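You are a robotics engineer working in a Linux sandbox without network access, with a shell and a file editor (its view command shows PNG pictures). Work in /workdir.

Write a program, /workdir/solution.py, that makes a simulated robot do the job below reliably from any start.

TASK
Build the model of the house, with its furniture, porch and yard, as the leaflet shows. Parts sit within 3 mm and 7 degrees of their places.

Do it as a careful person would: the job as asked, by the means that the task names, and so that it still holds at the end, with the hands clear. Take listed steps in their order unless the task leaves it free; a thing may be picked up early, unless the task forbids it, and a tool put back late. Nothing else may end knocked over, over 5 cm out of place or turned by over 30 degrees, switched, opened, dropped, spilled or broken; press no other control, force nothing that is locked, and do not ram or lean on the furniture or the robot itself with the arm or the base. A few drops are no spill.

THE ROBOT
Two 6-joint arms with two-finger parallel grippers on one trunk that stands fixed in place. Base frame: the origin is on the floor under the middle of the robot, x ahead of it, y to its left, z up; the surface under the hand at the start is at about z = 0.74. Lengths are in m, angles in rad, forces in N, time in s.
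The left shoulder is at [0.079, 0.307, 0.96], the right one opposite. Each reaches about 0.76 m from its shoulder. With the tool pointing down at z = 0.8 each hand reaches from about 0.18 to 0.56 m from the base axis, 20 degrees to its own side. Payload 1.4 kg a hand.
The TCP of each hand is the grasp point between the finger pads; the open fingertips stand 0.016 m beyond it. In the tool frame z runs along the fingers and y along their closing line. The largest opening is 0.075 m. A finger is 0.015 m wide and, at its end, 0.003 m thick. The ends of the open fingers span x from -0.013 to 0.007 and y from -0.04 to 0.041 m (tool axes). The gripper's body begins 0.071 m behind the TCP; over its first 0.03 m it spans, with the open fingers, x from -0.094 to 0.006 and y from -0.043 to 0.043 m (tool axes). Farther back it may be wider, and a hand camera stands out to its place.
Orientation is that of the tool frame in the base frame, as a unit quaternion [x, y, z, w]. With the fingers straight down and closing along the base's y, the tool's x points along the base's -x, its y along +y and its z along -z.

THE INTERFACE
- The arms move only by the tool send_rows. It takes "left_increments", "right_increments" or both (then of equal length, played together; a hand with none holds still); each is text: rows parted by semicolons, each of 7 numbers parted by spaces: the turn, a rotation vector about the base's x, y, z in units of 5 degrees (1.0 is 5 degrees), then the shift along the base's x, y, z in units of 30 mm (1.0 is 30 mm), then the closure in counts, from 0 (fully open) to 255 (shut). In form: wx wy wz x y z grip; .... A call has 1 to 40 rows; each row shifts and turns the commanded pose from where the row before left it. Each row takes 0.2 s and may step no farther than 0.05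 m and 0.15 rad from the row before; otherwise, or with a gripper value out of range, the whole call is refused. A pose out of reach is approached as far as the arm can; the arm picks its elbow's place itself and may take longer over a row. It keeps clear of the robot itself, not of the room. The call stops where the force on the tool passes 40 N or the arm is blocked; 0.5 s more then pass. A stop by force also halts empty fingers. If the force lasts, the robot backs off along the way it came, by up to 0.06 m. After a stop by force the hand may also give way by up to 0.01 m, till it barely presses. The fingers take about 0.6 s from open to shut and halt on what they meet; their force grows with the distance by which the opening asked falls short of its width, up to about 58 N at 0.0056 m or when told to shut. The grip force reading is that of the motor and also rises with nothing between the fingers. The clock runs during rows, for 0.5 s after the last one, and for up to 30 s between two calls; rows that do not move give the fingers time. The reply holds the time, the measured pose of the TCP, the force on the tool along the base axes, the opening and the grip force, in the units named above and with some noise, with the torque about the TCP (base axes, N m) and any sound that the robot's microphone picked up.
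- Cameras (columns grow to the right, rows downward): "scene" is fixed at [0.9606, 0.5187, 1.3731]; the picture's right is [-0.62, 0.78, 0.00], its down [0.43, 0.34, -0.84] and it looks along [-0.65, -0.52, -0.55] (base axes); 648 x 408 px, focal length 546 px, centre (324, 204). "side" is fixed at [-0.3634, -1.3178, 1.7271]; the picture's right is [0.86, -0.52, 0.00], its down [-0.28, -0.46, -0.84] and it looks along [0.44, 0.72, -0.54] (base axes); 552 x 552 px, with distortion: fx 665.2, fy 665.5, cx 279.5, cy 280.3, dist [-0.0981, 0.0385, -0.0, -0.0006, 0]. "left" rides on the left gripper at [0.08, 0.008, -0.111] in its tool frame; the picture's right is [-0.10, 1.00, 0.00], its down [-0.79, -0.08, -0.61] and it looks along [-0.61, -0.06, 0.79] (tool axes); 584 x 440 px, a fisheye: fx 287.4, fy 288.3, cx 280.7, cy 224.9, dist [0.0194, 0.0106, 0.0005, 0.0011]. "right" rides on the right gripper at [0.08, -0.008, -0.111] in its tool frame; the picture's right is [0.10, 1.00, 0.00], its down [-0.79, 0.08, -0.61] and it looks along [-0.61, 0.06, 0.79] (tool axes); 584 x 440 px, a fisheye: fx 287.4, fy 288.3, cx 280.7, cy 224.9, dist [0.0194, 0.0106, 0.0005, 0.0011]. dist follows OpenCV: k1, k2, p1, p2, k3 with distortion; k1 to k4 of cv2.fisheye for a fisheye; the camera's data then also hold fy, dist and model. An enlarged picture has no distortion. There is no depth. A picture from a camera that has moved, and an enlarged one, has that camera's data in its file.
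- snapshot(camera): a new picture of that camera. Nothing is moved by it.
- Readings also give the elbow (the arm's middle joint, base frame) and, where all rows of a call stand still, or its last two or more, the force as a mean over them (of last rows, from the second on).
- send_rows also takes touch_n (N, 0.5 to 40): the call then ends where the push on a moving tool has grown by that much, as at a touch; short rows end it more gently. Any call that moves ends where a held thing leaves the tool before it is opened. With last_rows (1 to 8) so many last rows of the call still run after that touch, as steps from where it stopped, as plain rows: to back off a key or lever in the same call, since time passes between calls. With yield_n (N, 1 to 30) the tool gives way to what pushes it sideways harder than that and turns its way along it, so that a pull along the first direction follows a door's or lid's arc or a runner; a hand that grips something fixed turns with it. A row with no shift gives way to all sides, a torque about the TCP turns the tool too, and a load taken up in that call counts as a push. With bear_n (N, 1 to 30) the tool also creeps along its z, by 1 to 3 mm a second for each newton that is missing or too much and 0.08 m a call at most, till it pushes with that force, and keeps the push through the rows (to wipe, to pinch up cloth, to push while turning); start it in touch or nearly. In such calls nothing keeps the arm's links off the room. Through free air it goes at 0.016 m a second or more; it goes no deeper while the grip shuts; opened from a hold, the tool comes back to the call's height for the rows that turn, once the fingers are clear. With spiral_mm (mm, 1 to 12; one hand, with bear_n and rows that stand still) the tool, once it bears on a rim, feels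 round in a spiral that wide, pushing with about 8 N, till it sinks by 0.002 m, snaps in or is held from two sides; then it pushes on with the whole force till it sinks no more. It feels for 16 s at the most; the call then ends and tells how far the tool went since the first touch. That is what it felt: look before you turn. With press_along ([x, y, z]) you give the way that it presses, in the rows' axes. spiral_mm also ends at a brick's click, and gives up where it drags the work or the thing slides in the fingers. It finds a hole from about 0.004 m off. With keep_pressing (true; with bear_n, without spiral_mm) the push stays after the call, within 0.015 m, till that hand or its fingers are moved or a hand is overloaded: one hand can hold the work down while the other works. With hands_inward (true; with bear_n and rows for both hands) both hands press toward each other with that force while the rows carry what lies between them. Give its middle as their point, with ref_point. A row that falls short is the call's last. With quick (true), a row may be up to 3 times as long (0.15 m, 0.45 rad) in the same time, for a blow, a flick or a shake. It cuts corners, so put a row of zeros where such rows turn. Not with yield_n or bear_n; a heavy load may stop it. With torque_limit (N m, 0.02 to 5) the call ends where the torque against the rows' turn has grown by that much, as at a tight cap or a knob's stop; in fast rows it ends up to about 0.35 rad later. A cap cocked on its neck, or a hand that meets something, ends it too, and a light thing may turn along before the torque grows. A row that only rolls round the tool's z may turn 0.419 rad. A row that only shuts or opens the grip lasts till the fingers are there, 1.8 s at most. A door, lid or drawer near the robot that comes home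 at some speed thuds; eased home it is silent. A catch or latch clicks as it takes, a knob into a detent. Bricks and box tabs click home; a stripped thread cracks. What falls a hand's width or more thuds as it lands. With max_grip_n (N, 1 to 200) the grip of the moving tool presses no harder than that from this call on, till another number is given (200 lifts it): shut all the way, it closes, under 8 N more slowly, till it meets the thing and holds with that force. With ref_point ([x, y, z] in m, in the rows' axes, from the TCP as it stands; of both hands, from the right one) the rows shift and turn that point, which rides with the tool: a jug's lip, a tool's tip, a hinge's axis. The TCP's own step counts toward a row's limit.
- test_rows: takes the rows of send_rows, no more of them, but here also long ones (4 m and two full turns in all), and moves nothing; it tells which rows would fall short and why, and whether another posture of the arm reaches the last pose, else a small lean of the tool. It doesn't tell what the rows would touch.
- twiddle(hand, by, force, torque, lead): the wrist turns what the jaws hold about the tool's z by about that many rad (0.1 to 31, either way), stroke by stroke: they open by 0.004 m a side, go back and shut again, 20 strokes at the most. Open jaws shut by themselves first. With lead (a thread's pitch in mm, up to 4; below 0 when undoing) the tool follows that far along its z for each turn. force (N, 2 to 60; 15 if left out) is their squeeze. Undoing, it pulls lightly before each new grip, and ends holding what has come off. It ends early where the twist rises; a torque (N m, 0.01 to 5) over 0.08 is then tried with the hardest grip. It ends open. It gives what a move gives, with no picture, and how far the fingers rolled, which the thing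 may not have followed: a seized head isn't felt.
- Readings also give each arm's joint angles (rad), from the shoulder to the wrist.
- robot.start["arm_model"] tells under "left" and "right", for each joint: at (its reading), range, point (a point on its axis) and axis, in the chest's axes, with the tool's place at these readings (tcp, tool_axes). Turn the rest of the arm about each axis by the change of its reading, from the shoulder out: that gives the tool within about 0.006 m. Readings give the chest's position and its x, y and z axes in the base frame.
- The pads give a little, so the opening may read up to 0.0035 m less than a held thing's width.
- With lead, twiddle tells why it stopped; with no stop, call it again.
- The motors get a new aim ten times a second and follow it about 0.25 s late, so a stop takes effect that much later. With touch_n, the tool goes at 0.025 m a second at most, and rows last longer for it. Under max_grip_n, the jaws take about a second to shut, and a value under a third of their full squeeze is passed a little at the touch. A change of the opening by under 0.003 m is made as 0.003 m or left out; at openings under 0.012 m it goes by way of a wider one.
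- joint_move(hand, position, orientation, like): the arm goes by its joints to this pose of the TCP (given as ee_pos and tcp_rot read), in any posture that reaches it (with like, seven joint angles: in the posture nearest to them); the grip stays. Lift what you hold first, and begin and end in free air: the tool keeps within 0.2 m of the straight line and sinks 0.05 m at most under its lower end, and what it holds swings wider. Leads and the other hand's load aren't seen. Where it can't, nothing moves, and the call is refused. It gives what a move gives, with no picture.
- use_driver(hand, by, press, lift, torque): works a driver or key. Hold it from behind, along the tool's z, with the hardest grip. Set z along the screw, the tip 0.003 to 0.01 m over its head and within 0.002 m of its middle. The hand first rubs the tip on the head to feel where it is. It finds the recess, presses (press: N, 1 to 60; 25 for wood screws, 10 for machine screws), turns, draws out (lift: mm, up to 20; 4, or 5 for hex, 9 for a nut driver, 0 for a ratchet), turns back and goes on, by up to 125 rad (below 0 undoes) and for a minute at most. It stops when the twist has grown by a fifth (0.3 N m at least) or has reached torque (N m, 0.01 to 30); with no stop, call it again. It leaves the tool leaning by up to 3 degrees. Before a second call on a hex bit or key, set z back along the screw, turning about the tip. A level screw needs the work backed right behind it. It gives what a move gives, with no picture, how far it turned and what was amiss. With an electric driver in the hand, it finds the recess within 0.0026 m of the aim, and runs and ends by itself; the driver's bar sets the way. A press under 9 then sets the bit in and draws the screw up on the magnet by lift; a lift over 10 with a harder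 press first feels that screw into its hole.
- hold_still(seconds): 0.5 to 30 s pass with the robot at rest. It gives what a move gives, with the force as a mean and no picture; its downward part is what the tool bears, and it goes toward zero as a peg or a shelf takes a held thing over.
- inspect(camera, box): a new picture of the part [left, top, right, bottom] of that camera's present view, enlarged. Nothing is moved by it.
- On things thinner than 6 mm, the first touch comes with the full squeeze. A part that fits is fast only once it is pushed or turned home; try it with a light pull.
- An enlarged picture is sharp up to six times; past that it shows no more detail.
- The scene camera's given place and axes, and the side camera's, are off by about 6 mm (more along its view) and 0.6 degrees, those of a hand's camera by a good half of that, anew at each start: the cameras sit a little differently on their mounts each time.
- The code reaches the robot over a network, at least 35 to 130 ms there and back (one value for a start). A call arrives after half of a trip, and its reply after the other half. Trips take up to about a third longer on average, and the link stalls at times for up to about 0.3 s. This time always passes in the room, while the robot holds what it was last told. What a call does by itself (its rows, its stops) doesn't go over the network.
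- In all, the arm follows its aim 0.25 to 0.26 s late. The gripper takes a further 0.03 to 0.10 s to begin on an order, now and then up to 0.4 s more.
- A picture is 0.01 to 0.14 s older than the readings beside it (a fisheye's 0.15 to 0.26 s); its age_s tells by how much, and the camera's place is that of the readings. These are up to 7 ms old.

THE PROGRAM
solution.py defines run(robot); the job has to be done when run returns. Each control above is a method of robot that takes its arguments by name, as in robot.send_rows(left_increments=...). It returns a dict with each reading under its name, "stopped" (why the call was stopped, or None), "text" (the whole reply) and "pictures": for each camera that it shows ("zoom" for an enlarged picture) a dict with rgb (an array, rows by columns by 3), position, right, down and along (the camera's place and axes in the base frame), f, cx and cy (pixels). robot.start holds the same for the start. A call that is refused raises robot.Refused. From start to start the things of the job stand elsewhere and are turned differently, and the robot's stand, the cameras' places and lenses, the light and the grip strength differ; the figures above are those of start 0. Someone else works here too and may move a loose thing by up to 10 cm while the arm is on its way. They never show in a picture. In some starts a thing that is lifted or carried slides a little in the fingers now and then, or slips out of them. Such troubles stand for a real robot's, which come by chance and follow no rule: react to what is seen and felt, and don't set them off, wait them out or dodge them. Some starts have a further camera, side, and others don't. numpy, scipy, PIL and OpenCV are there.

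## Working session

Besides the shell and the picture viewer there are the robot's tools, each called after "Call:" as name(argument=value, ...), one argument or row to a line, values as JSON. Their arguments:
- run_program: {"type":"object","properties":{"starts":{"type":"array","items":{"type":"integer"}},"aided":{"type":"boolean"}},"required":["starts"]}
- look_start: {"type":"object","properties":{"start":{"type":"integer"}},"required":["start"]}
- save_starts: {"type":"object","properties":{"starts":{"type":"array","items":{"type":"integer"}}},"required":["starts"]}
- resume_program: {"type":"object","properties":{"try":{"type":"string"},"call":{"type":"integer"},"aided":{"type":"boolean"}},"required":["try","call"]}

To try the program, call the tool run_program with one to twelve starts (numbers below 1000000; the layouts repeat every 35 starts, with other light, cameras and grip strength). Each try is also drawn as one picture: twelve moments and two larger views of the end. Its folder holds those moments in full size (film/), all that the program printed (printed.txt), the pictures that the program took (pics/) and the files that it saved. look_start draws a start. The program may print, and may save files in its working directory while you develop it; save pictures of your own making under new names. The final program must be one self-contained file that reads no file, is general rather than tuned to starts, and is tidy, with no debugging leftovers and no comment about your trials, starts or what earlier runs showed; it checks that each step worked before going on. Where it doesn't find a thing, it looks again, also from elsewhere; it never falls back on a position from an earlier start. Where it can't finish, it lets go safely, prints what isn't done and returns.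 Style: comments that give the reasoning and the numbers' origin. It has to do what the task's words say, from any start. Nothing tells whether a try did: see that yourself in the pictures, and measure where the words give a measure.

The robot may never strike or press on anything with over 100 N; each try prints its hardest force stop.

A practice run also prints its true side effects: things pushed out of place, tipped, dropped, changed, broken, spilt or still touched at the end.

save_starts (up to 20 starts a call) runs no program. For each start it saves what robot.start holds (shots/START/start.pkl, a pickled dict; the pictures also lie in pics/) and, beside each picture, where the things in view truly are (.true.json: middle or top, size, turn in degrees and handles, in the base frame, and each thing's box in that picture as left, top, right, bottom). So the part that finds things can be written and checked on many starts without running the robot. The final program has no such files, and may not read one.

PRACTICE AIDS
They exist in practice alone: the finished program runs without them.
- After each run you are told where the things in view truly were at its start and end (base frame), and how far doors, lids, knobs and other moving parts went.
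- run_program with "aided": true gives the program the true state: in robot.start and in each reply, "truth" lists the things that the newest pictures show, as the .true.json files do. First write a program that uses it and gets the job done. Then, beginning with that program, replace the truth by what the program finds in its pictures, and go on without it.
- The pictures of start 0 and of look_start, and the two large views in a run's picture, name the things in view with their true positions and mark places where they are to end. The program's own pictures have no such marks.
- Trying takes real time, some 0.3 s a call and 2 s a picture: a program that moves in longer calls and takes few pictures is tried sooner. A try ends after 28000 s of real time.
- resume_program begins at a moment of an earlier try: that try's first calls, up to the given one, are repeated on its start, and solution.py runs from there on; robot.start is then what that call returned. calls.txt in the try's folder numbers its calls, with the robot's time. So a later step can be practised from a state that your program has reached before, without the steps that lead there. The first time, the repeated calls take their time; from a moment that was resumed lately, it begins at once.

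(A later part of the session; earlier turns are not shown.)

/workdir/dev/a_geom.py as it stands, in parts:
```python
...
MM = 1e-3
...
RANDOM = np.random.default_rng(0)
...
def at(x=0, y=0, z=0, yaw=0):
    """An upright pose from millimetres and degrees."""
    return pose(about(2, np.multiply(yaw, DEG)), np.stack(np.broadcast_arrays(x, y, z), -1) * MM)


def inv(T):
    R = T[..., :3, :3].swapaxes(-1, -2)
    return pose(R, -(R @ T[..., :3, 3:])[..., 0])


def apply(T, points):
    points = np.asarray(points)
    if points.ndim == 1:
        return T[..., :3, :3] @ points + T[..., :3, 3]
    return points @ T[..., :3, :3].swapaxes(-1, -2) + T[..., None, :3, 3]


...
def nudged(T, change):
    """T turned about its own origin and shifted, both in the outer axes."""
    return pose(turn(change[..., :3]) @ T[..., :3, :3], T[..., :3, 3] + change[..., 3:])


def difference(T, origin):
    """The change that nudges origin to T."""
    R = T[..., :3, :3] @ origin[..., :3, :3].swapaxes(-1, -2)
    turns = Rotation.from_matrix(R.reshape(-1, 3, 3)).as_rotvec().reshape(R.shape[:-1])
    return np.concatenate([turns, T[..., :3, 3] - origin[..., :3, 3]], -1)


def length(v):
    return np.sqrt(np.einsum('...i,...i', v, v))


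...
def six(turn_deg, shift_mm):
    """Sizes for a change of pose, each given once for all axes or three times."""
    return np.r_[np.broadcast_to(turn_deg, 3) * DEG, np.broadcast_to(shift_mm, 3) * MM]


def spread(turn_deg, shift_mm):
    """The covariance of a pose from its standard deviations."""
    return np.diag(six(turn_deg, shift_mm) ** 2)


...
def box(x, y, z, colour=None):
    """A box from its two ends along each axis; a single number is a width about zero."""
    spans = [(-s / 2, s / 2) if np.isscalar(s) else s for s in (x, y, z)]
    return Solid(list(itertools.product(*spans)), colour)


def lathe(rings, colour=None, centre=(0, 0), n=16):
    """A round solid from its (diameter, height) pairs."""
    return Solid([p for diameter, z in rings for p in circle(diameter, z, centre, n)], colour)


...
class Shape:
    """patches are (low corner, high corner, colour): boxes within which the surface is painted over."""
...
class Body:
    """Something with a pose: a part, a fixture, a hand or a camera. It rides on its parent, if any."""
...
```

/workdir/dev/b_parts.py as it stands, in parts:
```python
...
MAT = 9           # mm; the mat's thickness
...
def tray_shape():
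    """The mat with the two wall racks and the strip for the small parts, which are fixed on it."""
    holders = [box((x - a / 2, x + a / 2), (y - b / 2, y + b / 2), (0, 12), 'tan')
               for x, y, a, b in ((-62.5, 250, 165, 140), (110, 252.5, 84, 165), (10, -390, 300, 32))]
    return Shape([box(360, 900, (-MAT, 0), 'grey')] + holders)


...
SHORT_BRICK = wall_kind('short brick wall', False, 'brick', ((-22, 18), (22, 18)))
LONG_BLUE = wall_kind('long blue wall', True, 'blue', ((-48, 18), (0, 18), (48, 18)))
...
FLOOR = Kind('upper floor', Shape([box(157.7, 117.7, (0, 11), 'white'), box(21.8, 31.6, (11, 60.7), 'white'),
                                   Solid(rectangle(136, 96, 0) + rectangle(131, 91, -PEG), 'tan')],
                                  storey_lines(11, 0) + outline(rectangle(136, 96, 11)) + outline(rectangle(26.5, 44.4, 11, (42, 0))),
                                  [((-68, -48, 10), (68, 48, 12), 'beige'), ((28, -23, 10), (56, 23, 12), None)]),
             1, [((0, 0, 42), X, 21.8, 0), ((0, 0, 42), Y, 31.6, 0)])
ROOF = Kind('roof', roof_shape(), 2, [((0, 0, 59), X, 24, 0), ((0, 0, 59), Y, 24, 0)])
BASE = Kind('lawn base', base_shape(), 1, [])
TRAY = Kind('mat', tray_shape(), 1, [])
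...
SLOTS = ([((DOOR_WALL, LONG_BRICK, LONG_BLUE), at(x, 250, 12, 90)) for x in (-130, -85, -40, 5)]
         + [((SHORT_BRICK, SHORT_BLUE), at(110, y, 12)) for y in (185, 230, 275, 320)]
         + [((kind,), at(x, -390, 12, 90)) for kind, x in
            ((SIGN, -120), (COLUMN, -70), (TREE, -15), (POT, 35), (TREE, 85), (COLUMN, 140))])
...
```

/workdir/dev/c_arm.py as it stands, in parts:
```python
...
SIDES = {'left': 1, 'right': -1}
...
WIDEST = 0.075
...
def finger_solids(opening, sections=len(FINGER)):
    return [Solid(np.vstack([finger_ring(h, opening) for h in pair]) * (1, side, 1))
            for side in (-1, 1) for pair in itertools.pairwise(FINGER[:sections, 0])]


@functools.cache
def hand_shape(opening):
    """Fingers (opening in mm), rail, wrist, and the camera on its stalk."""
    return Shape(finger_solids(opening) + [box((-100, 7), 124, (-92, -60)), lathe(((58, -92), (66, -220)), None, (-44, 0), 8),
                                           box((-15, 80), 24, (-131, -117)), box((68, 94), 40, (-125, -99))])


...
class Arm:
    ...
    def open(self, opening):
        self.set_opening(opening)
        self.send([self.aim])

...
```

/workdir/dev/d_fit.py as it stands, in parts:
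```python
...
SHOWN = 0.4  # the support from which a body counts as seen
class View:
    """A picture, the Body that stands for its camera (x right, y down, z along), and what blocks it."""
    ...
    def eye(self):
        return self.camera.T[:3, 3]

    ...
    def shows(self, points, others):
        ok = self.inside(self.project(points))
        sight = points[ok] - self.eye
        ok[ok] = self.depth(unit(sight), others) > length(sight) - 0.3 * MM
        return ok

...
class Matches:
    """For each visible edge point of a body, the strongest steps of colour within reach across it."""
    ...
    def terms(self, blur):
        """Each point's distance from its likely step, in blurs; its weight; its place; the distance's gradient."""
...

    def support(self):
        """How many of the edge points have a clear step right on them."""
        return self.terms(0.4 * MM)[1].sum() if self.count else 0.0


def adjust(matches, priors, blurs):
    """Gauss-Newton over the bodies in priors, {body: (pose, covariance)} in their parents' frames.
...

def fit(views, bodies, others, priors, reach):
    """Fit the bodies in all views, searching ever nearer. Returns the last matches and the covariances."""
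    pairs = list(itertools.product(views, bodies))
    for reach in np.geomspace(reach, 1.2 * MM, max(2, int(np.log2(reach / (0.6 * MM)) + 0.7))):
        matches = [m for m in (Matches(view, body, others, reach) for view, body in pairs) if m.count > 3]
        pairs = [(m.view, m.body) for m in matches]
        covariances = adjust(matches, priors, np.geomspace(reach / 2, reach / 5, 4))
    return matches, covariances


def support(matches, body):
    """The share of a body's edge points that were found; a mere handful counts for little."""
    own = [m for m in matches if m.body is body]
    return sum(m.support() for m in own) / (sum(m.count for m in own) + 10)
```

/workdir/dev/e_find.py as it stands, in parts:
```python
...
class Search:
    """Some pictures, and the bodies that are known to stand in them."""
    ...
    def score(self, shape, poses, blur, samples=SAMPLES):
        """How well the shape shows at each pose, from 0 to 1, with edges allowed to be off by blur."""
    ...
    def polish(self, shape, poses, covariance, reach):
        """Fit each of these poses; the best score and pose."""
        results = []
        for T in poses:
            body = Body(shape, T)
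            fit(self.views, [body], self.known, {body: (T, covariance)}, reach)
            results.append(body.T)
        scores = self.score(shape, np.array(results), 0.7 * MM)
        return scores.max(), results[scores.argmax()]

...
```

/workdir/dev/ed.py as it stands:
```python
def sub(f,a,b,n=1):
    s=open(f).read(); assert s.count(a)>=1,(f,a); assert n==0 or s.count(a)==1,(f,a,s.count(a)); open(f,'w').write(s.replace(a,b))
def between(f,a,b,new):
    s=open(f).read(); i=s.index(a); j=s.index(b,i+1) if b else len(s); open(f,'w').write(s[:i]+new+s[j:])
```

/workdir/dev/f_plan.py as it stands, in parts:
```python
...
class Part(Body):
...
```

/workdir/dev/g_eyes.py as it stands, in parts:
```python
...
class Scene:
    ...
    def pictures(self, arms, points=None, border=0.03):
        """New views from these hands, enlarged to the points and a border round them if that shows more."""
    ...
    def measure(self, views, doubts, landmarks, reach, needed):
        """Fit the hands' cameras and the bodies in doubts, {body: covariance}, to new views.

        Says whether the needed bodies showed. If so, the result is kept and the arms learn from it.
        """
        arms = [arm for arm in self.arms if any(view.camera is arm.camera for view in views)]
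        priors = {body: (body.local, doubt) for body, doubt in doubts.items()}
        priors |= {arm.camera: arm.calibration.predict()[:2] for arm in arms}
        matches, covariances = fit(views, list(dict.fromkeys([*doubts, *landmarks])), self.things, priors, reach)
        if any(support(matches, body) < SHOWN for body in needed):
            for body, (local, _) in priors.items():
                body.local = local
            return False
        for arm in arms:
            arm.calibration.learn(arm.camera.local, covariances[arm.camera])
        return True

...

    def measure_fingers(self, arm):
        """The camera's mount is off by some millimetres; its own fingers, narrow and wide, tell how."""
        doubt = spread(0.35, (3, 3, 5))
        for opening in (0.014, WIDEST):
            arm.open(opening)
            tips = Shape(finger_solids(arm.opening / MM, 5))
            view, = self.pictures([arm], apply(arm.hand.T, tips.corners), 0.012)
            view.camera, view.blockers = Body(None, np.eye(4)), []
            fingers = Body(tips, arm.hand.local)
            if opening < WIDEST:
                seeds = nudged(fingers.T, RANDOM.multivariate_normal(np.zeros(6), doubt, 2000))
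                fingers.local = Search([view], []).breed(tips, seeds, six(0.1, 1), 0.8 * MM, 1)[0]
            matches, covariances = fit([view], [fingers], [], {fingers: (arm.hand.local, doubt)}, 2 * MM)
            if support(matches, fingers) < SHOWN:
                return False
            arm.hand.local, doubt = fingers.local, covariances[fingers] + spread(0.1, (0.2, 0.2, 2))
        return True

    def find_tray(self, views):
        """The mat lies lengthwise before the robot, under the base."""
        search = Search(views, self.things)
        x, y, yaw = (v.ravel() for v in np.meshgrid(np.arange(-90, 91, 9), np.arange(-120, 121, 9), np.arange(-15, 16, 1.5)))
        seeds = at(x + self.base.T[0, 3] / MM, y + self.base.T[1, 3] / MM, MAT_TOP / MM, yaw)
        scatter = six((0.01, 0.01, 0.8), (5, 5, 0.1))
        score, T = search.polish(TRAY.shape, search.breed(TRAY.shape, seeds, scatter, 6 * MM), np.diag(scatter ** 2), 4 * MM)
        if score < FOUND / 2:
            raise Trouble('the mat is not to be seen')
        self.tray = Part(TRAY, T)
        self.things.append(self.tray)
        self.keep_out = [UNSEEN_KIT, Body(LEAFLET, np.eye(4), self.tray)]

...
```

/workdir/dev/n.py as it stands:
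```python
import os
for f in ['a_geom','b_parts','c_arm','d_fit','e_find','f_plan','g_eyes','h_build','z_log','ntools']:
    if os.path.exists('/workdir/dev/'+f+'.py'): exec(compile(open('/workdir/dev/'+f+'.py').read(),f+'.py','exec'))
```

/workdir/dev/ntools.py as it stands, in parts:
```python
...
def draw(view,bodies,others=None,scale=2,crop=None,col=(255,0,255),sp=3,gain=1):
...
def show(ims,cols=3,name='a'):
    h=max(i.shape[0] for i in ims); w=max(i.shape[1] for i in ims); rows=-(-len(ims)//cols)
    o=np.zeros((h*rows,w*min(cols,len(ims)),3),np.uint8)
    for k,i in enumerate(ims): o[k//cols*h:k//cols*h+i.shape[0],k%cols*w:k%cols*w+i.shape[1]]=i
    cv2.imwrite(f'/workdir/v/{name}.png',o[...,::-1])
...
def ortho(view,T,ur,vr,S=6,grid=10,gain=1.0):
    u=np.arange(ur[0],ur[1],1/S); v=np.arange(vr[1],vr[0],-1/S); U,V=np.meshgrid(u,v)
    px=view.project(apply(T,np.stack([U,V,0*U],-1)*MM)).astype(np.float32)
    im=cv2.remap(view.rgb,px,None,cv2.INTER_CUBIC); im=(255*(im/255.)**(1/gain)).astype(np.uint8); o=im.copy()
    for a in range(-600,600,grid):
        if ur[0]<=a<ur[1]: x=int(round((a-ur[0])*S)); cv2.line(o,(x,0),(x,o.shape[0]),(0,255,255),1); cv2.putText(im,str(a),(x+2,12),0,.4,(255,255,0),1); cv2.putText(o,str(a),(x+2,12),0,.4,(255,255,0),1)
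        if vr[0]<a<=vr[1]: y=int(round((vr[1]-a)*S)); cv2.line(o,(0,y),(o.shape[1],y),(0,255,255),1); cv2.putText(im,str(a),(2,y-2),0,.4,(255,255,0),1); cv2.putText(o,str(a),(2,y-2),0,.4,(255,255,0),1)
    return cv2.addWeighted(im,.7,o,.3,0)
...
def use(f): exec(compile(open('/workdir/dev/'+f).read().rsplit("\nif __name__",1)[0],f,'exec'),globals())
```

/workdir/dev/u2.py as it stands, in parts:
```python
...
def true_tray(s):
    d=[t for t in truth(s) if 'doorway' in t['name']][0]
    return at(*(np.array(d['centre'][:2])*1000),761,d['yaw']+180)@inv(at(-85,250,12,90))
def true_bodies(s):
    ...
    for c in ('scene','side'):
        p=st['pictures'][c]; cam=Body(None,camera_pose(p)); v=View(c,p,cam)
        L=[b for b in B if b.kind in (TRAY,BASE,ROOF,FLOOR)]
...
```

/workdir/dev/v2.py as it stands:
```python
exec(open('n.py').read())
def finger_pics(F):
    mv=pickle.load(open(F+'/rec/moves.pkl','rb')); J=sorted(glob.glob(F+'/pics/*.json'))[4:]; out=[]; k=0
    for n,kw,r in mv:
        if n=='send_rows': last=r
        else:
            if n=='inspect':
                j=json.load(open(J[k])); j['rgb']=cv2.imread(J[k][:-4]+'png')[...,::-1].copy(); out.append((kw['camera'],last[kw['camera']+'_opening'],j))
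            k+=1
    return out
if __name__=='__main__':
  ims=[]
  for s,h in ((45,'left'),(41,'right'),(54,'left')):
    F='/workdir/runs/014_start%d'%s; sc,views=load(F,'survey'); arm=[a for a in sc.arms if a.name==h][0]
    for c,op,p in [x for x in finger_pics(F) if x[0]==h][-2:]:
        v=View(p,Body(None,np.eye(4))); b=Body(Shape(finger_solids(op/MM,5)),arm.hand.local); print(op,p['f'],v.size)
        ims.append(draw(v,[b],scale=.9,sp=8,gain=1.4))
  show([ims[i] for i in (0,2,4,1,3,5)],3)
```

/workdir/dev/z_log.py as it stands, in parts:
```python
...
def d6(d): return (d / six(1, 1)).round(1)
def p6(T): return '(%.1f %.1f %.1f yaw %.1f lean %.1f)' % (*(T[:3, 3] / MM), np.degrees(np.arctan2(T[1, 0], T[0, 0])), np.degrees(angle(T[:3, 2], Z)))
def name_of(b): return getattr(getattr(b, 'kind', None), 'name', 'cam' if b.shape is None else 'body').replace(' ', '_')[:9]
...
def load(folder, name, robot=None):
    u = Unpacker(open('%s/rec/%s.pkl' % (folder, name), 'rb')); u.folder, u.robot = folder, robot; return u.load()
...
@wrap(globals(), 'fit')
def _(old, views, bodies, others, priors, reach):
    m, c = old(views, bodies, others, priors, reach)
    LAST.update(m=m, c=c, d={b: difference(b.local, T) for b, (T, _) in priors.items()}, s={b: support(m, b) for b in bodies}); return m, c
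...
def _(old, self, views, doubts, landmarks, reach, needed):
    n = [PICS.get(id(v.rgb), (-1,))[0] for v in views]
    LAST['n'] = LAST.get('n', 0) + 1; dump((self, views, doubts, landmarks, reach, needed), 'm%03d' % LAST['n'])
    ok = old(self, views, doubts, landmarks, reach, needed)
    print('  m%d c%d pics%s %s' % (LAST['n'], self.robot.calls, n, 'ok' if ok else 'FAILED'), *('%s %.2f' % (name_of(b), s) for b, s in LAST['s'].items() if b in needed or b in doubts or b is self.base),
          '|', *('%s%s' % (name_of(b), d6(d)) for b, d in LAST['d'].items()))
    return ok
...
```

View /workdir/v/a.png

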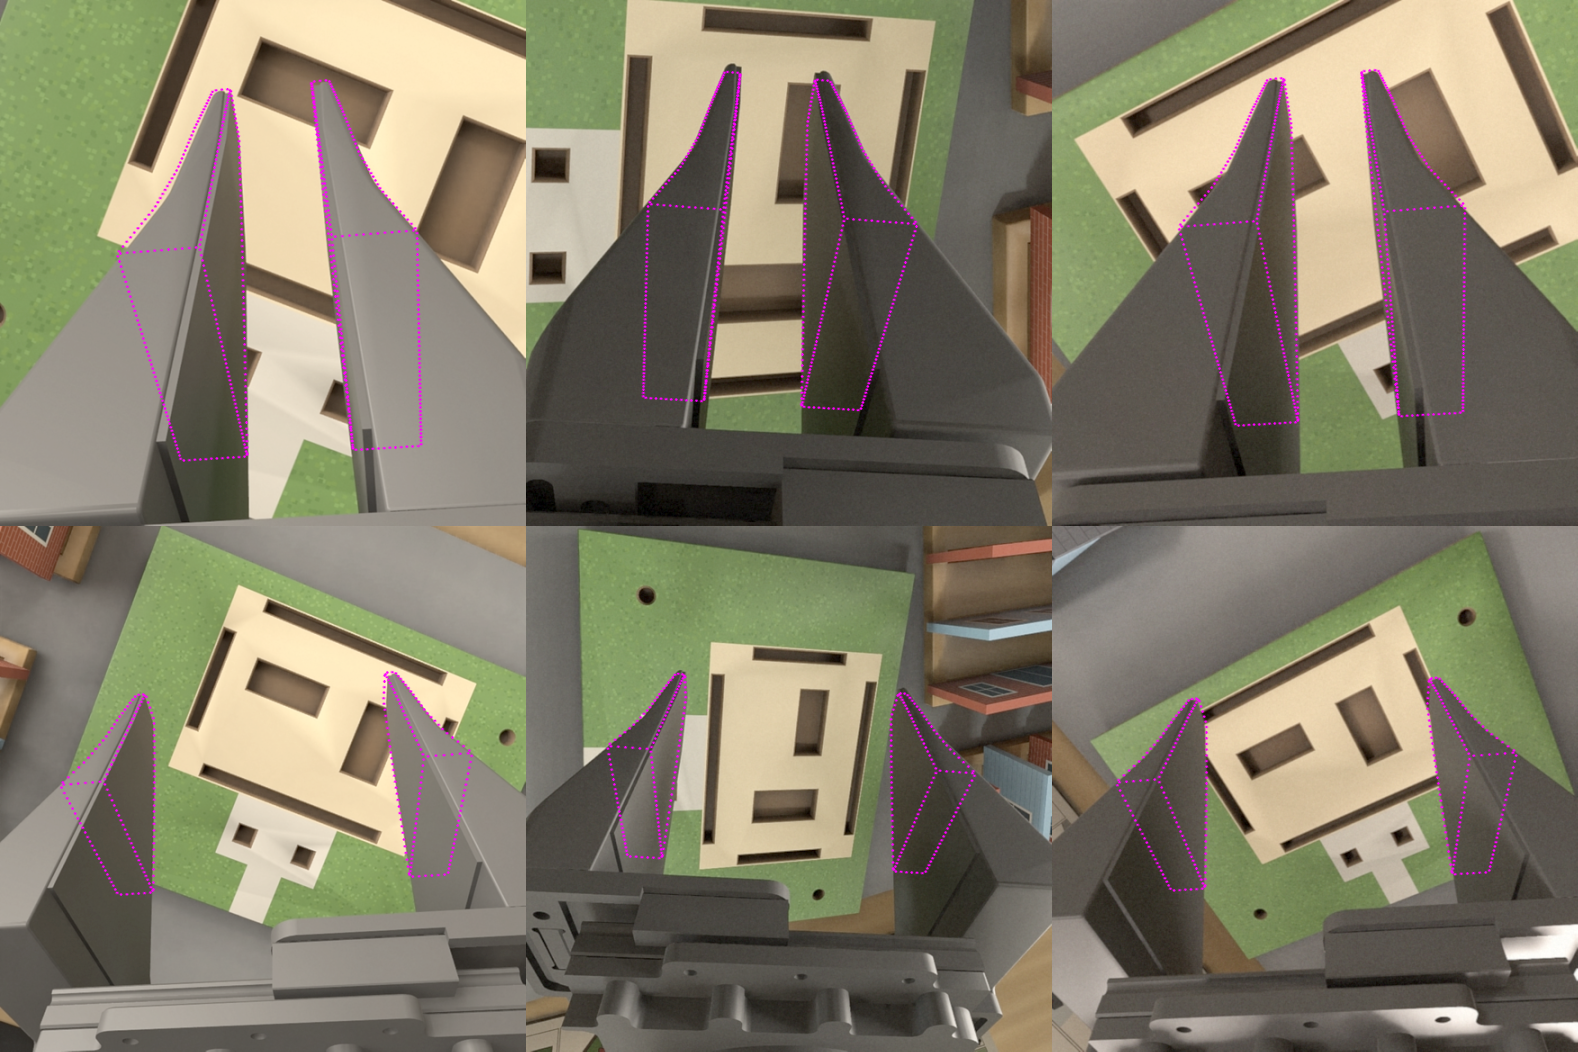

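```bash
cd /workdir/dev; python3 - <<'E'
from ed import *
between('d_fit.py','def fit(views','def support','''def fit(pairs, others, priors, reach):
    """Fit each (view, body), searching ever nearer. Returns the last matches and the covariances."""
    for reach in np.geomspace(reach, 1.2 * MM, max(2, int(np.log2(reach / (0.6 * MM)) + 0.7))):
        matches = [m for m in (Matches(view, body, others, reach) for view, body in pairs) if m.count > 3]
        pairs = [(m.view, m.body) for m in matches]
        covariances = adjust(matches, priors, np.geomspace(reach / 2, reach / 5, 4))
    return matches, covariances


''')
sub('e_find.py',"fit(self.views, [body], self.known,","fit([(view, body) for view in self.views], self.known,")
sub('g_eyes.py',"fit(views, list(dict.fromkeys([*doubts, *landmarks])), self.things, priors, reach)","fit(itertools.product(views, dict.fromkeys([*doubts, *landmarks])), self.things, priors, reach)")
sub('z_log.py',"""def _(old, views, bodies, others, priors, reach):
    m, c = old(views, bodies, others, priors, reach)""","""def _(old, pairs, others, priors, reach):
    pairs = list(pairs); bodies = dict.fromkeys(b for v, b in pairs); m, c = old(pairs, others, priors, reach)""")
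E
cat > v3.py <<'E'
exec(open('n.py').read()); use('v2.py')
def fit_fingers(pics,given,n=12):
    hand=Body(None,given); cam=Body(None,np.eye(4)); rail=Body(Shape([box((-100,7),124,(-92,-56))]),np.eye(4),hand)
    pairs=[(View(p,cam,[rail]),Body(Shape(finger_solids(op/MM,7)),np.eye(4),hand)) for c,op,p in pics]
    doubt=spread(.45,(3,3,6)); res=[]
    for ch in RANDOM.multivariate_normal(np.zeros(6),spread(0,(2.5,2.5,5)),n):
        hand.local=nudged(given,ch); m,c=fit(pairs,[],{hand:(given,doubt)},5*MM); res.append((np.mean([support(m,b) for v,b in pairs]),hand.local))
    res.sort(key=lambda r:-r[0]); hand.local=res[0][1]
    return hand,pairs,res
ims=[]
for F in ['013_start1']+['014_start%d'%s for s in (37,41,45,54)]:
    F='/workdir/runs/'+F; P=finger_pics(F)
    for h in SIDES:
        mv=pickle.load(open(F+'/rec/moves.pkl','rb')); j=json.load(open(F+'/pics/000_%s.json'%h))
        L=[x for x in P if x[0]==h]; k=[i for i,x in enumerate(L) if x[1]>.07][-1]
        sc,views=load(F,'survey'); arm=[a for a in sc.arms if a.name==h][0]; given=inv(arm.calibration.mount)
        for i in [i for i,x in enumerate(L[:k]) if x[1]<.07]:
            t=time.time(); hand,pairs,res=fit_fingers([L[i],L[k]],given); tip=apply(hand.local,Z*.012)-apply(given,Z*.012)
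            print(F[-7:],h,np.array([r[0] for r in res]).round(2),d6(difference(hand.local,given))[:3],(tip/MM).round(1),'old',((apply(arm.hand.local,Z*.012)-apply(given,Z*.012))/MM).round(1),'%.1fs'%(time.time()-t))
        if F[-2:] in('41','45'): ims+=[draw(v,[b],scale=.7,sp=8,gain=1.4) for v,b in pairs]
        if F[-2:]=='t1': M=inv(pickle.load(open('mount1.pkl','rb'))[h]); print('  ref',((apply(M,Z*.012)-apply(given,Z*.012))/MM).round(1),d6(difference(M,given))[:3])
show(ims,4)
E
python3 v3.py
```

```text
_start1 left [0.7  0.7  0.7  0.7  0.7  0.7  0.7  0.7  0.7  0.7  0.65 0.42] [ 0.09 -0.19 -0.2 ] [ 2.2 -0.3 -0.8] old [ 2.3 -1.4  0.8] 0.4s
  ref [ 2.2 -0.1 -1. ] [-0.27 -0.14 -0.21]
_start1 right [0.73 0.73 0.73 0.73 0.73 0.73 0.73 0.73 0.73 0.73 0.72 0.46] [ 0.05  0.05 -0.22] [-0.5 -0.2 -2.6] old [-0.5 -1.1 -1.2] 0.4s
  ref [-0.6 -0.1 -2.5] [-0.3   0.05 -0.27]
start37 left [0.7  0.7  0.7  0.7  0.7  0.7  0.68 0.67 0.66 0.44 0.41 0.31] [0.33 0.01 0.19] [-2.2  1.   2.6] old [-2.3  1.3  2.3] 0.4s
start37 right [0.68 0.68 0.68 0.68 0.68 0.68 0.68 0.68 0.57 0.55 0.46 0.26] [0.31 0.14 0.27] [-0.5 -0.3 -1.4] old [-0.6 -0.7 -0.9] 0.6s
start41 left [0.75 0.75 0.75 0.75 0.75 0.75 0.75 0.74 0.74 0.73 0.66 0.58] [ 0.21  0.38 -0.06] [-1.   3.2 -0.1] old [-1.2  4.2 -2.1] 0.6s
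start41 right [0.71 0.71 0.65 0.61 0.56 0.51 0.49 0.48 0.43 0.41 0.38 0.34] [ 0.01 -0.6   0.04] [3.1 3.4 8.8] old [2.7 4.6 6.6] 0.5s
start41 right [0.72 0.72 0.72 0.72 0.71 0.71 0.71 0.55 0.54 0.54 0.54 0.37] [ 0.11  0.37 -0.48] [2.8 3.4 9. ] old [2.7 4.6 6.6] 0.5s
start45 left [0.73 0.73 0.73 0.73 0.73 0.73 0.73 0.73 0.69 0.66 0.37 0.28] [ 0.31  0.1  -0.13] [-2.5  1.7  2.6] old [-2.7  0.9  3.7] 0.5s
start45 left [0.73 0.73 0.73 0.73 0.73 0.73 0.73 0.73 0.73 0.55 0.5  0.3 ] [ 0.29  0.22 -0.17] [-2.5  1.7  2.7] old [-2.7  0.9  3.7] 0.5s
start45 right [0.68 0.68 0.68 0.68 0.68 0.68 0.68 0.68 0.57 0.56 0.39 0.36] [0.4  0.45 0.03] [1.2 1.  4.7] old [1.2 0.3 5.6] 0.5s
start54 left [0.74 0.74 0.74 0.74 0.74 0.74 0.74 0.74 0.72 0.67 0.51 0.4 ] [ 0.46  0.34 -0.21] [ 0.6 -1.4 -2.2] old [ 0.7 -2.2 -0.9] 0.5s
start54 right [0.71 0.71 0.71 0.71 0.71 0.71 0.71 0.71 0.7  0.51 0.44 0.41] [ 0.44  0.38 -0.31] [ 1.  -3.6  0.5] old [ 1.5 -3.9  1. ] 0.5s
```

```bash
cd /workdir/dev; python3 - <<'E'
from ed import *
between('g_eyes.py','    def measure_fingers','    def find_tray','''    def measure_fingers(self, arm):
        """The camera's mount is off by up to a centimetre; its own fingers, narrow and wide, tell how."""
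        given, pairs, results = arm.hand.local, [], []
        camera, hand = Body(None, np.eye(4)), Body(None, given)
        for opening in (0.014, WIDEST):
            arm.open(opening)
            fingers = Shape(finger_solids(arm.opening / MM, 7))
            view, = self.pictures([arm], apply(arm.hand.T, fingers.corners[fingers.corners[:, 2] > -0.03]), 0.015)
            view.camera, view.blockers = camera, [Body(RAIL, np.eye(4), hand)]
            pairs.append((view, Body(fingers, np.eye(4), hand)))
        for change in RANDOM.normal(size=(24, 6)) * six(0, (3, 3, 6)):
            hand.local = nudged(given, change)
            matches, _ = fit(pairs, [], {hand: (given, spread(0.4, (3, 3, 6)))}, 5 * MM)
            results.append((min(support(matches, body) for _, body in pairs), hand.local))
        shown, best = max(results, key=lambda result: result[0])
        if shown > SHOWN:
            arm.hand.local = best
        return shown > 1.4 * SHOWN

''')
sub('c_arm.py','''@functools.cache
def hand_shape''','''RAIL = Shape([box((-100, 7), 124, (-92, -56))])


@functools.cache
def hand_shape''')
sub('c_arm.py',"Shape(finger_solids(opening) + [box((-100, 7), 124, (-92, -60)), lathe(((58, -92), (66, -220)), None, (-44, 0), 8),\n                                           box((-15, 80)","Shape(finger_solids(opening) + RAIL.solids + [lathe(((58, -92), (66, -220)), None, (-44, 0), 8),\n                                                         box((-15, 80)")
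E
cat > v4.py <<'E'
exec(open('n.py').read())
RUNS=['/workdir/runs/013_start1']+['/workdir/runs/014_start%d'%s for s in (37,41,45,54)]
if __name__=='__main__':
 for F in RUNS:
  sc,views=load(F,'survey'); t=time.time(); S=Search(views,sc.things); print(F,'%.1fs'%(time.time()-t))
  for kinds,T in SLOTS:
    t=time.time(); out=[]
    for k in kinds:
        s0=S.score(k.shape,(sc.tray.T@T)[None],2*MM)[0]
        s,P=S.polish(k.shape,[sc.tray.T@T],spread(1,1.5),3*MM); out.append('%s %.2f %.2f'%(name_of(Part(k,T)),s0,s))
    print('  ',*out,d6(difference(inv(sc.tray.T)@P,T)),'%.1fs'%(time.time()-t))
E
python3 v4.py 2>&1 | head -48
```

```text
/workdir/runs/013_start1 3.3s
   doorway_w 0.14 0.15 long_bric 0.15 0.15 long_blue 0.29 0.28 [-0.46 -0.96 -0.82  0.44 -1.92  3.28] 0.5s
   doorway_w 0.24 0.23 long_bric 0.24 0.23 long_blue 0.15 0.14 [-0.22  4.05 -0.42 -3.14 -1.89  0.71] 0.4s
   doorway_w 0.14 0.11 long_bric 0.15 0.14 long_blue 0.27 0.24 [ 0.08 -0.7   0.25  1.92 -1.42  0.8 ] 0.4s
   doorway_w 0.29 0.21 long_bric 0.28 0.29 long_blue 0.15 0.12 [ 0.88  0.48 -0.62  1.46  0.72  0.46] 0.4s
   short_bri 0.39 0.46 short_blu 0.21 0.22 [ 0.07  0.05 -0.14 -4.49  0.22 -0.44] 0.4s
   short_bri 0.16 0.18 short_blu 0.34 0.40 [-0.28 -0.3  -0.51 -3.85  0.6   0.42] 0.3s
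   short_bri 0.30 0.40 short_blu 0.17 0.21 [ 0.36  0.21 -0.43 -4.44  1.82  0.9 ] 0.3s
   short_bri 0.16 0.16 short_blu 0.43 0.43 [ 2.08 -0.61  0.06 -3.76  3.05  1.67] 0.3s
   sign 0.09 0.12 [-2.37 -0.34  1.58 -4.46 -1.79 -1.68] 0.2s
   column 0.29 0.48 [ 0.02  1.25  3.89 -5.6   0.99  1.71] 0.2s
   tree 0.05 0.05 [ 0.48  1.22  0.18 -2.4  -0.74  0.84] 0.2s
   chimney_p 0.06 0.05 [-1.61 -1.87  0.07  2.71 -1.68 -2.34] 0.1s
   tree 0.20 0.33 [-0.31 -1.12 -0.13 -4.35  0.08 -0.13] 0.1s
   column 0.33 0.46 [-0.24 -0.42  2.62 -4.33 -0.13  0.27] 0.1s
/workdir/runs/014_start37 3.2s
   doorway_w 0.14 0.15 long_bric 0.13 0.16 long_blue 0.30 0.34 [-0.19  5.47  0.43 -4.89 -0.32 -0.28] 0.4s
   doorway_w 0.26 0.23 long_bric 0.26 0.23 long_blue 0.13 0.14 [-0.71  5.9   0.45 -4.49 -1.38 -0.54] 0.5s
   doorway_w 0.12 0.15 long_bric 0.12 0.14 long_blue 0.24 0.31 [-0.27  6.8  -0.12 -5.12  0.47 -0.33] 0.5s
   doorway_w 0.24 0.29 long_bric 0.28 0.31 long_blue 0.15 0.16 [ 0.31  6.    0.64 -4.09  1.55 -1.06] 0.5s
   short_bri 0.36 0.44 short_blu 0.18 0.21 [-0.53  0.24 -0.01 -4.46 -0.12 -0.93] 0.3s
   short_bri 0.16 0.19 short_blu 0.34 0.41 [ 0.11 -0.19 -0.14 -4.06  0.49 -0.46] 0.3s
   short_bri 0.31 0.37 short_blu 0.16 0.18 [ 0.08  0.18  0.09 -4.76  0.29 -0.58] 0.3s
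   short_bri 0.15 0.18 short_blu 0.41 0.48 [ 0.27 -0.29  0.19 -4.06  0.52  0.1 ] 0.3s
   sign 0.07 0.12 [-0.06 -3.52  0.31 -1.89  1.82 -2.83] 0.1s
   column 0.25 0.39 [ 1.16 -1.38  2.97 -3.8   1.1   0.39] 0.1s
   tree 0.21 0.43 [ 0.55 -0.79 -0.67 -5.16 -0.11 -0.93] 0.1s
   chimney_p 0.13 0.34 [-0.58 -0.35 -0.13 -5.23 -0.46 -1.1 ] 0.1s
   tree 0.21 0.38 [-0.43 -0.44 -0.12 -4.68 -0.11  0.02] 0.1s
   column 0.30 0.42 [-0.17 -0.26  1.98 -4.21  0.03  0.34] 0.1s
/workdir/runs/014_start41 2.7s
   doorway_w 0.19 0.19 long_bric 0.18 0.17 long_blue 0.46 0.47 [ 1.08 -0.12 -0.44 -0.69  1.54  1.34] 0.4s
   doorway_w 0.45 0.46 long_bric 0.39 0.40 long_blue 0.20 0.20 [ 0.04  0.76 -0.38 -1.33  0.79 -0.39] 0.4s
   doorway_w 0.20 0.19 long_bric 0.18 0.17 long_blue 0.46 0.46 [ 0.03  0.47 -0.31 -1.07  0.4  -0.39] 0.3s
   doorway_w 0.47 0.43 long_bric 0.52 0.50 long_blue 0.21 0.20 [-0.21  0.49 -0.03 -0.86 -0.19 -0.5 ] 0.3s
   short_bri 0.45 0.43 short_blu 0.22 0.21 [-0.29  0.3  -0.39 -1.36 -1.24 -0.36] 0.3s
   short_bri 0.21 0.20 short_blu 0.41 0.38 [-0.43  0.18 -0.17 -0.97 -1.04  0.01] 0.3s
   short_bri 0.32 0.30 short_blu 0.21 0.20 [-0.83  0.32 -0.52 -0.98 -1.03 -0.36] 0.2s
   short_bri 0.19 0.19 short_blu 0.43 0.40 [-1.06  0.09  0.05 -0.58 -1.29 -0.31] 0.2s
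   sign 0.09 0.08 [-0.06  4.63 -0.46 -4.39 -0.28 -3.53] 0.1s
   column 0.30 0.30 [ 2.08  0.98 -3.12  3.13  2.36 -1.35] 0.1s
   tree 0.26 0.41 [-0.73  0.88 -0.23 -5.07 -0.25 -1.72] 0.1s
   chimney_p 0.07 0.07 [ 0.27  2.75  0.1  -3.26  0.97  1.17] 0.1s
   tree 0.26 0.39 [-0.59 -0.14 -0.87 -4.5  -0.21  0.13] 0.1s
   column 0.31 0.44 [ 0.17 -0.2   1.73 -4.37 -0.2   0.63] 0.1s
/workdir/runs/014_start45 3.1s
   doorway_w 0.13 0.15 long_bric 0.14 0.14 long_blue 0.34 0.37 [ 0.58  1.6   1.8  -1.83 -0.78  1.4 ] 0.4s
   doorway_w 0.27 0.29 long_bric 0.25 0.26 long_blue 0.14 0.16 [ 0.23  6.08 -0.01 -4.53 -1.2  -0.13] 0.5s
```

```bash
cd /workdir/dev; sed -i "s/View(c,p,cam)/View(p,cam)/" u2.py; cat > v5.py <<'E'
exec(open('n.py').read()); use('u2.py'); use('v4.py')
F=RUNS[0]; sc,views=load(F,'survey'); s=1
tr=sc.base.T@inv([b for b in true_bodies(s) if b.kind is BASE][0].T)@true_tray(s); tr[2,3]=.749; print(p6(tr),p6(sc.tray.T))
def best(P,n=1):
    P=apply(tr,np.array(P)*MM); sco=[(v.eye-P)[2]/length(v.eye-P)**2*v.shows(P+np.array([[0,0,0],[.04,0,0],[-.04,0,0],[0,.04,0],[0,-.04,0]]),[]).all() for v in views[:10]]
    return [views[i] for i in np.argsort(sco)[::-1][:n]]
ims=[]
for v in best((0,0,0),2): ims.append(ortho(v,tr,(-200,200),(-250,250),S=1.6,grid=20,gain=1.3))
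show(ims,2)
E
python3 v5.py
```

```text
Traceback (most recent call last):
  File "/workdir/dev/v5.py", line 3, in <module>
    tr=sc.base.T@inv([b for b in true_bodies(s) if b.kind is BASE][0].T)@true_tray(s); tr[2,3]=.749; print(p6(tr),p6(sc.tray.T))
                     ~~~~~~~~~~~~~~~~~~~~~~~~~~~~~~~~~~~~~~~~~~~~~^^^
IndexError: list index out of range
```

View /workdir/v/a.png

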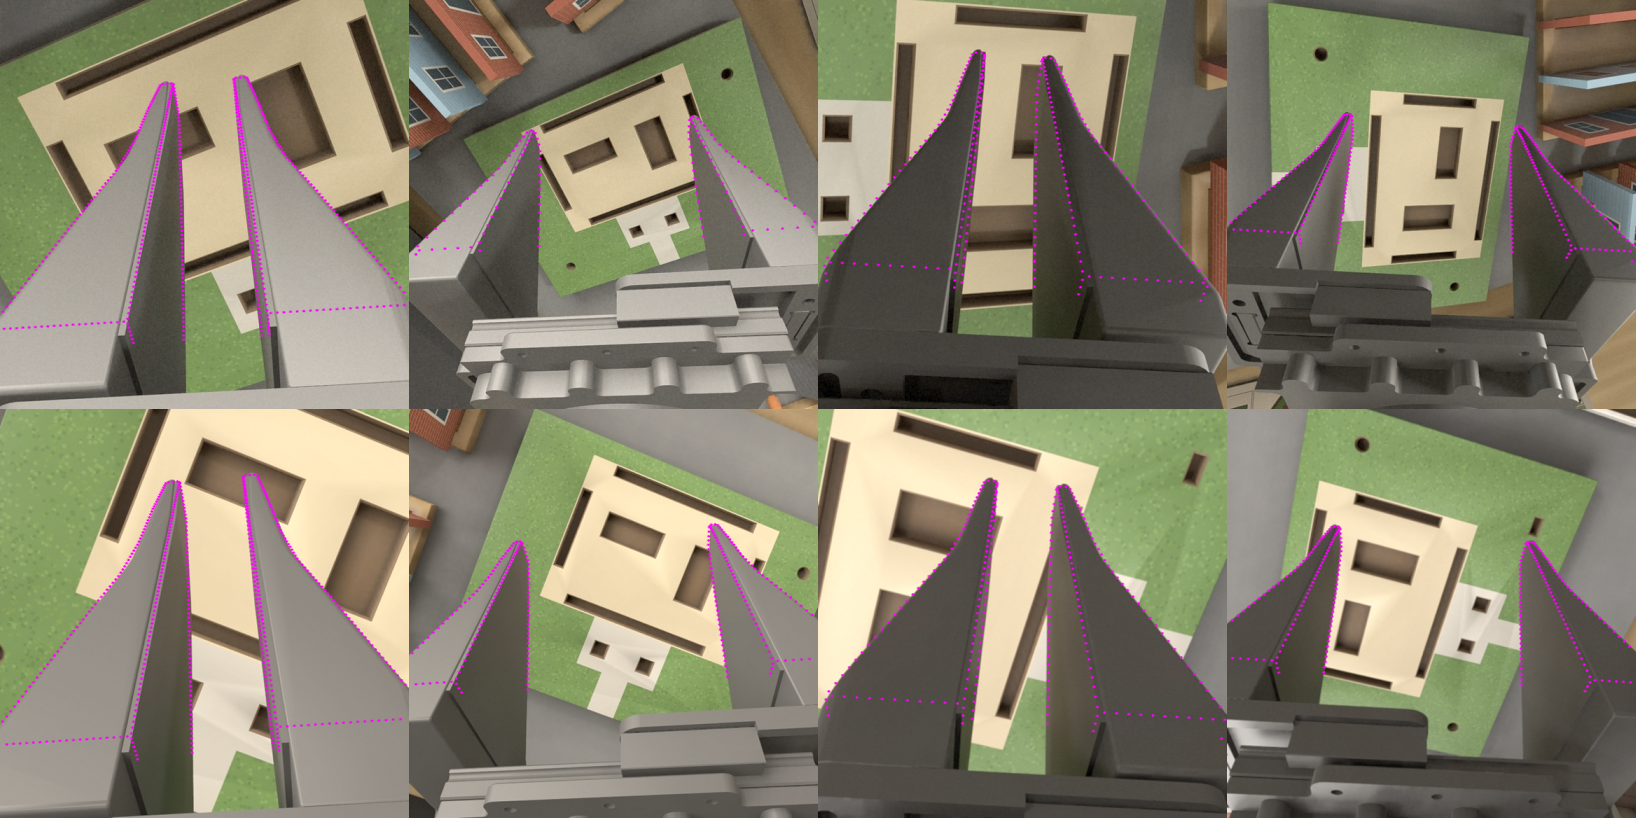

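```bash
cd /workdir/dev; sed -i "1s/^exec(open('n.py').read())/if 'MM' not in globals(): exec(open('n.py').read())/" v2.py v4.py; python3 v5.py
```

```text
(334.3 -51.2 749.0 yaw 0.4 lean 0.0) (338.8 -50.5 749.3 yaw 0.3 lean 0.0)
```

View /workdir/v/a.png

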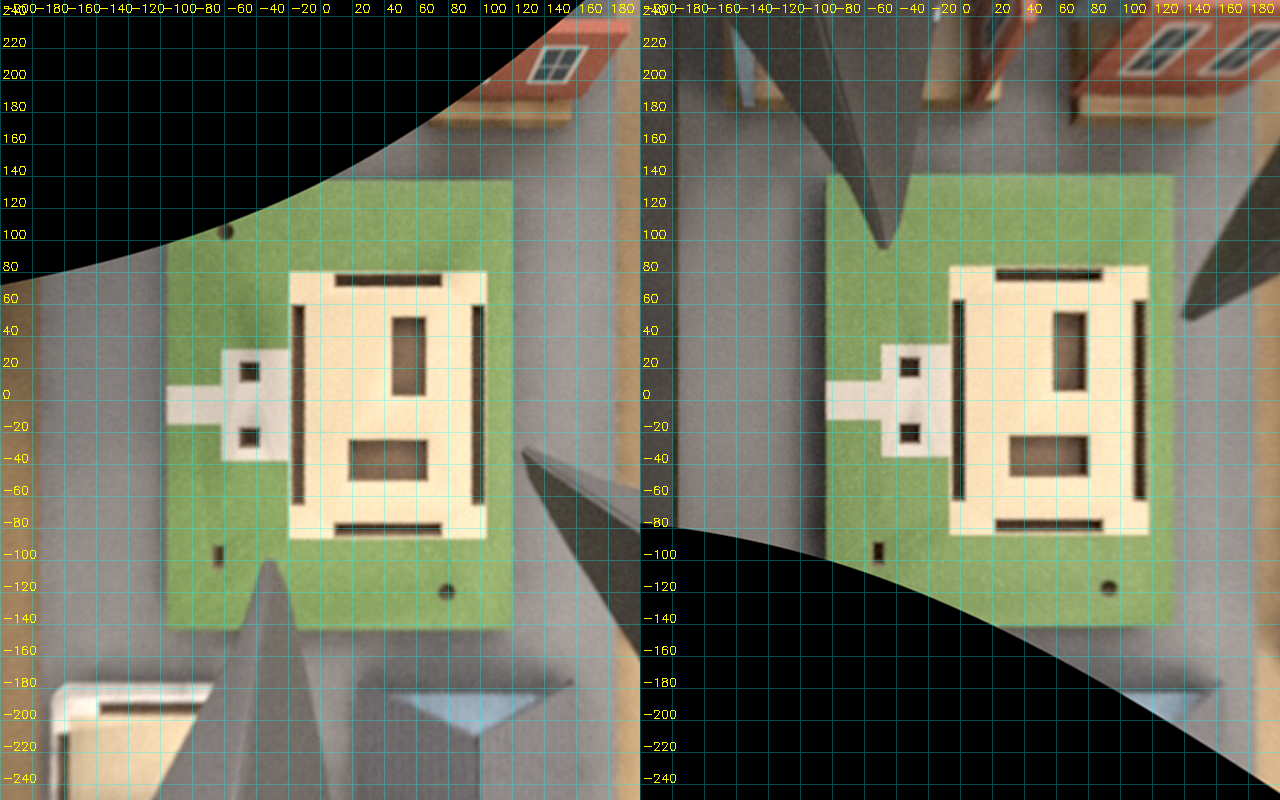

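```bash
cd /workdir/dev; python3 - <<'E'
from ed import *
sub('b_parts.py',"box(360, 900, (-MAT, 0), 'grey')","box((-175, 185), 900, (-MAT, 0), 'grey')")
E
cat >> ntools.py <<'E'
def faces(matches,shape,blur=.7*MM,minw=8):
    """least squares outward shift of each plane of shape"""
    n=len(shape.planes); H=np.eye(n)/(2*MM)**2; g=np.zeros(n); W=np.zeros(n)
    for m in matches:
        if m.body.shape is not shape: continue
        r,w,world,normal=m.terms(blur); on=np.abs(m.points@shape.planes[:,:3].T+shape.planes[:,3])<.02*MM
        own=np.maximum.reduceat(m.points@shape.planes[:,:3].T+shape.planes[:,3],shape.first,axis=1)<.02*MM
        on&=np.repeat(own,np.diff(np.r_[shape.first,n]),axis=1)
        J=on*(normal@m.body.T[:3,:3]@shape.planes[:,:3].T); ww=4*w*min(1,60/m.count)
        H+=J.T@(J*ww[:,None]); g+=J.T@(r*ww); W+=(on*w[:,None]).sum(0)
    d=-np.linalg.solve(H,g); sd=np.sqrt(np.diag(np.linalg.inv(H)))
    for k,f in enumerate(shape.first):
        out=[]
        for i in range(f,f+len(shape.solids[k].planes)):
            p=shape.planes[i]; a=np.abs(p[:3]).argmax()
            if W[i]>minw and sd[i]<.5*MM: out.append(('%s%s %.1f>%.1f'%('+' if p[a]>0 else '-','xyz'[a],-p[3]*p[a]/MM,(-p[3]+d[i])*p[a]/MM)) if abs(p[a])>.999 else '%s%+.1f'%(p[:3].round(1),d[i]/MM))
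        print('   solid',k,*sorted(out,key=lambda s:s[1::-1]),sep='  ')
E
cat > v6.py <<'E'
exec(open('n.py').read()); use('u2.py'); use('v4.py')
M=[]
for F,s in zip(RUNS,(1,37,41,45,54)):
    sc,views=load(F,'survey'); B=true_bodies(s); W=sc.base.T@inv([b for b in B if b.kind is BASE][0].T)
    tr=W@true_tray(s); tr[2,3]=.749; sc.tray.local=tr; walls=[]
    for kinds,T in SLOTS[:8]:
        k=min(B,key=lambda b:length((W@b.T)[:3,3]-(tr@T)[:3,3])).kind; walls.append(Part(k,T,sc.tray))
    big=[Part(FLOOR,at(-95,-250,7.5,-90),sc.tray),Part(ROOF,at(90,-255,7.5,-90),sc.tray)]
    pri={v.camera:(v.camera.local,spread(.3,2.5)) for v in views}; pri[sc.tray]=(tr,spread((.01,.01,.3),(2,2,.5)))
    for b in big: pri[b]=(b.local,spread((.5,.5,2),(4,4,1)))
    m,c=fit(itertools.product(views,[sc.base,sc.tray]+walls+big),sc.things+walls+big,pri,5*MM); M+=m
    print(s,d6(difference(sc.tray.T,tr)),*[p6(b.local) for b in big],np.array([support(m,b) for b in [sc.base,sc.tray]+walls+big]))
for k in (TRAY,BASE,LONG_BLUE,SHORT_BRICK,FLOOR,ROOF): print(k.name); faces(M,k.shape)
E
python3 v6.py
```

```text
1 [-0.01 -0.01 -0.03 -0.24 -0.02  0.03] (-94.7 -249.8 7.7 yaw -90.1 lean 0.2) (90.8 -255.2 5.8 yaw -90.1 lean 0.1) [0.802 0.73  0.755 0.751 0.78  0.766 0.789 0.777 0.786 0.809 0.795 0.656]
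37 [-0.01  0.    0.01 -0.09 -0.16  0.22] (-94.7 -250.0 7.2 yaw -90.0 lean 0.1) (90.8 -255.0 5.9 yaw -90.0 lean 1.0) [0.791 0.717 0.727 0.748 0.777 0.733 0.73  0.758 0.731 0.766 0.789 0.602]
41 [ 0.    0.    0.24 -0.26 -0.2   0.28] (-94.5 -250.1 7.0 yaw -90.0 lean 0.1) (89.4 -255.3 6.3 yaw -90.4 lean 1.1) [0.816 0.728 0.736 0.739 0.744 0.742 0.747 0.777 0.763 0.79  0.806 0.648]
45 [-0.01 -0.01  0.03 -0.26  0.06  0.27] (-95.0 -249.8 7.3 yaw -90.0 lean 0.1) (90.3 -255.1 6.4 yaw -90.2 lean 1.1) [0.808 0.737 0.765 0.773 0.799 0.778 0.77  0.776 0.742 0.771 0.783 0.657]
54 [-0.01  0.   -0.4  -0.46  0.1   0.34] (-94.6 -249.9 7.1 yaw -90.1 lean 0.3) (91.6 -255.1 6.6 yaw -89.9 lean 0.6) [0.812 0.716 0.71  0.72  0.759 0.754 0.752 0.788 0.745 0.79  0.801 0.634]
mat
   solid  0  +x 185.0>185.0  -x -175.0>-174.9  +y 450.0>449.9  -y -450.0>-450.0  +z 0.0>-0.0  -z -9.0>-7.7
   solid  1  +x 20.0>19.9  -x -145.0>-144.7  +y 320.0>320.1  -y 180.0>180.1  +z 12.0>11.7  -z -0.0>0.8
   solid  2  +x 152.0>152.3  -x 68.0>67.8  +y 335.0>335.0  -y 170.0>170.3  +z 12.0>11.5  -z 0.0>0.6
   solid  3  +x 160.0>160.5  -x -140.0>-139.6  +y -374.0>-374.6  -y -406.0>-405.5  +z 12.0>11.7  -z -0.0>0.8
lawn base
   solid  0  +x 130.0>130.0  -x -130.0>-130.2  +y 100.0>99.9  -y -100.0>-100.0  +z 0.0>-0.0  -z -22.0>-19.4
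long blue wall
   solid  0  +x 75.0>75.1  -x -75.0>-75.2  +y 3.0>3.2  -y -3.0>-3.3  +z 62.0>62.4  -z -0.0>0.6
   solid  1  +y 3.0>2.8  -y -3.0>-2.2  +z 0.0>-2.5
short brick wall
   solid  0  +x 48.0>47.9  -x -48.0>-48.2  +y 3.0>3.2  -y -3.0>-3.1  +z 62.0>62.1  -z -0.0>0.1
   solid  1  +y 3.0>3.1  -y -3.0>-3.5  +z 0.0>-0.3
upper floor
   solid  0  +x 78.8>79.3  -x -78.8>-79.2  +y 58.9>59.2  -y -58.9>-59.3  +z 11.0>10.9  -z -0.0>0.2
   solid  1  +x 10.9>10.8  -x -10.9>-10.5  +y 15.8>15.9  -y -15.8>-15.9  +z 60.7>60.9  -z 11.0>11.6
   solid  2
roof
   solid  0  [ 0.   0.5 -0.8]-1.1  [-0.  -0.5  0.8]-0.5  [-0.  -0.8 -0.5]-0.4  +x 86.5>86.5  -x -86.5>-86.7
   solid  1  [-0.   0.8 -0.5]-0.1  [-0.  -0.5 -0.8]-0.4  [0.  0.5 0.8]-0.6  +x 86.5>86.3  -x -86.5>-86.4
   solid  2  [-0.   0.5  0.8]+0.5  +x 78.0>77.7  -x -78.0>-77.8  -z 0.0>1.0
   solid  3  +x 12.0>11.9  -x -12.0>-11.4  +y 12.0>11.3  -y -12.0>-12.5  +z 71.5>72.2
   solid  4
```

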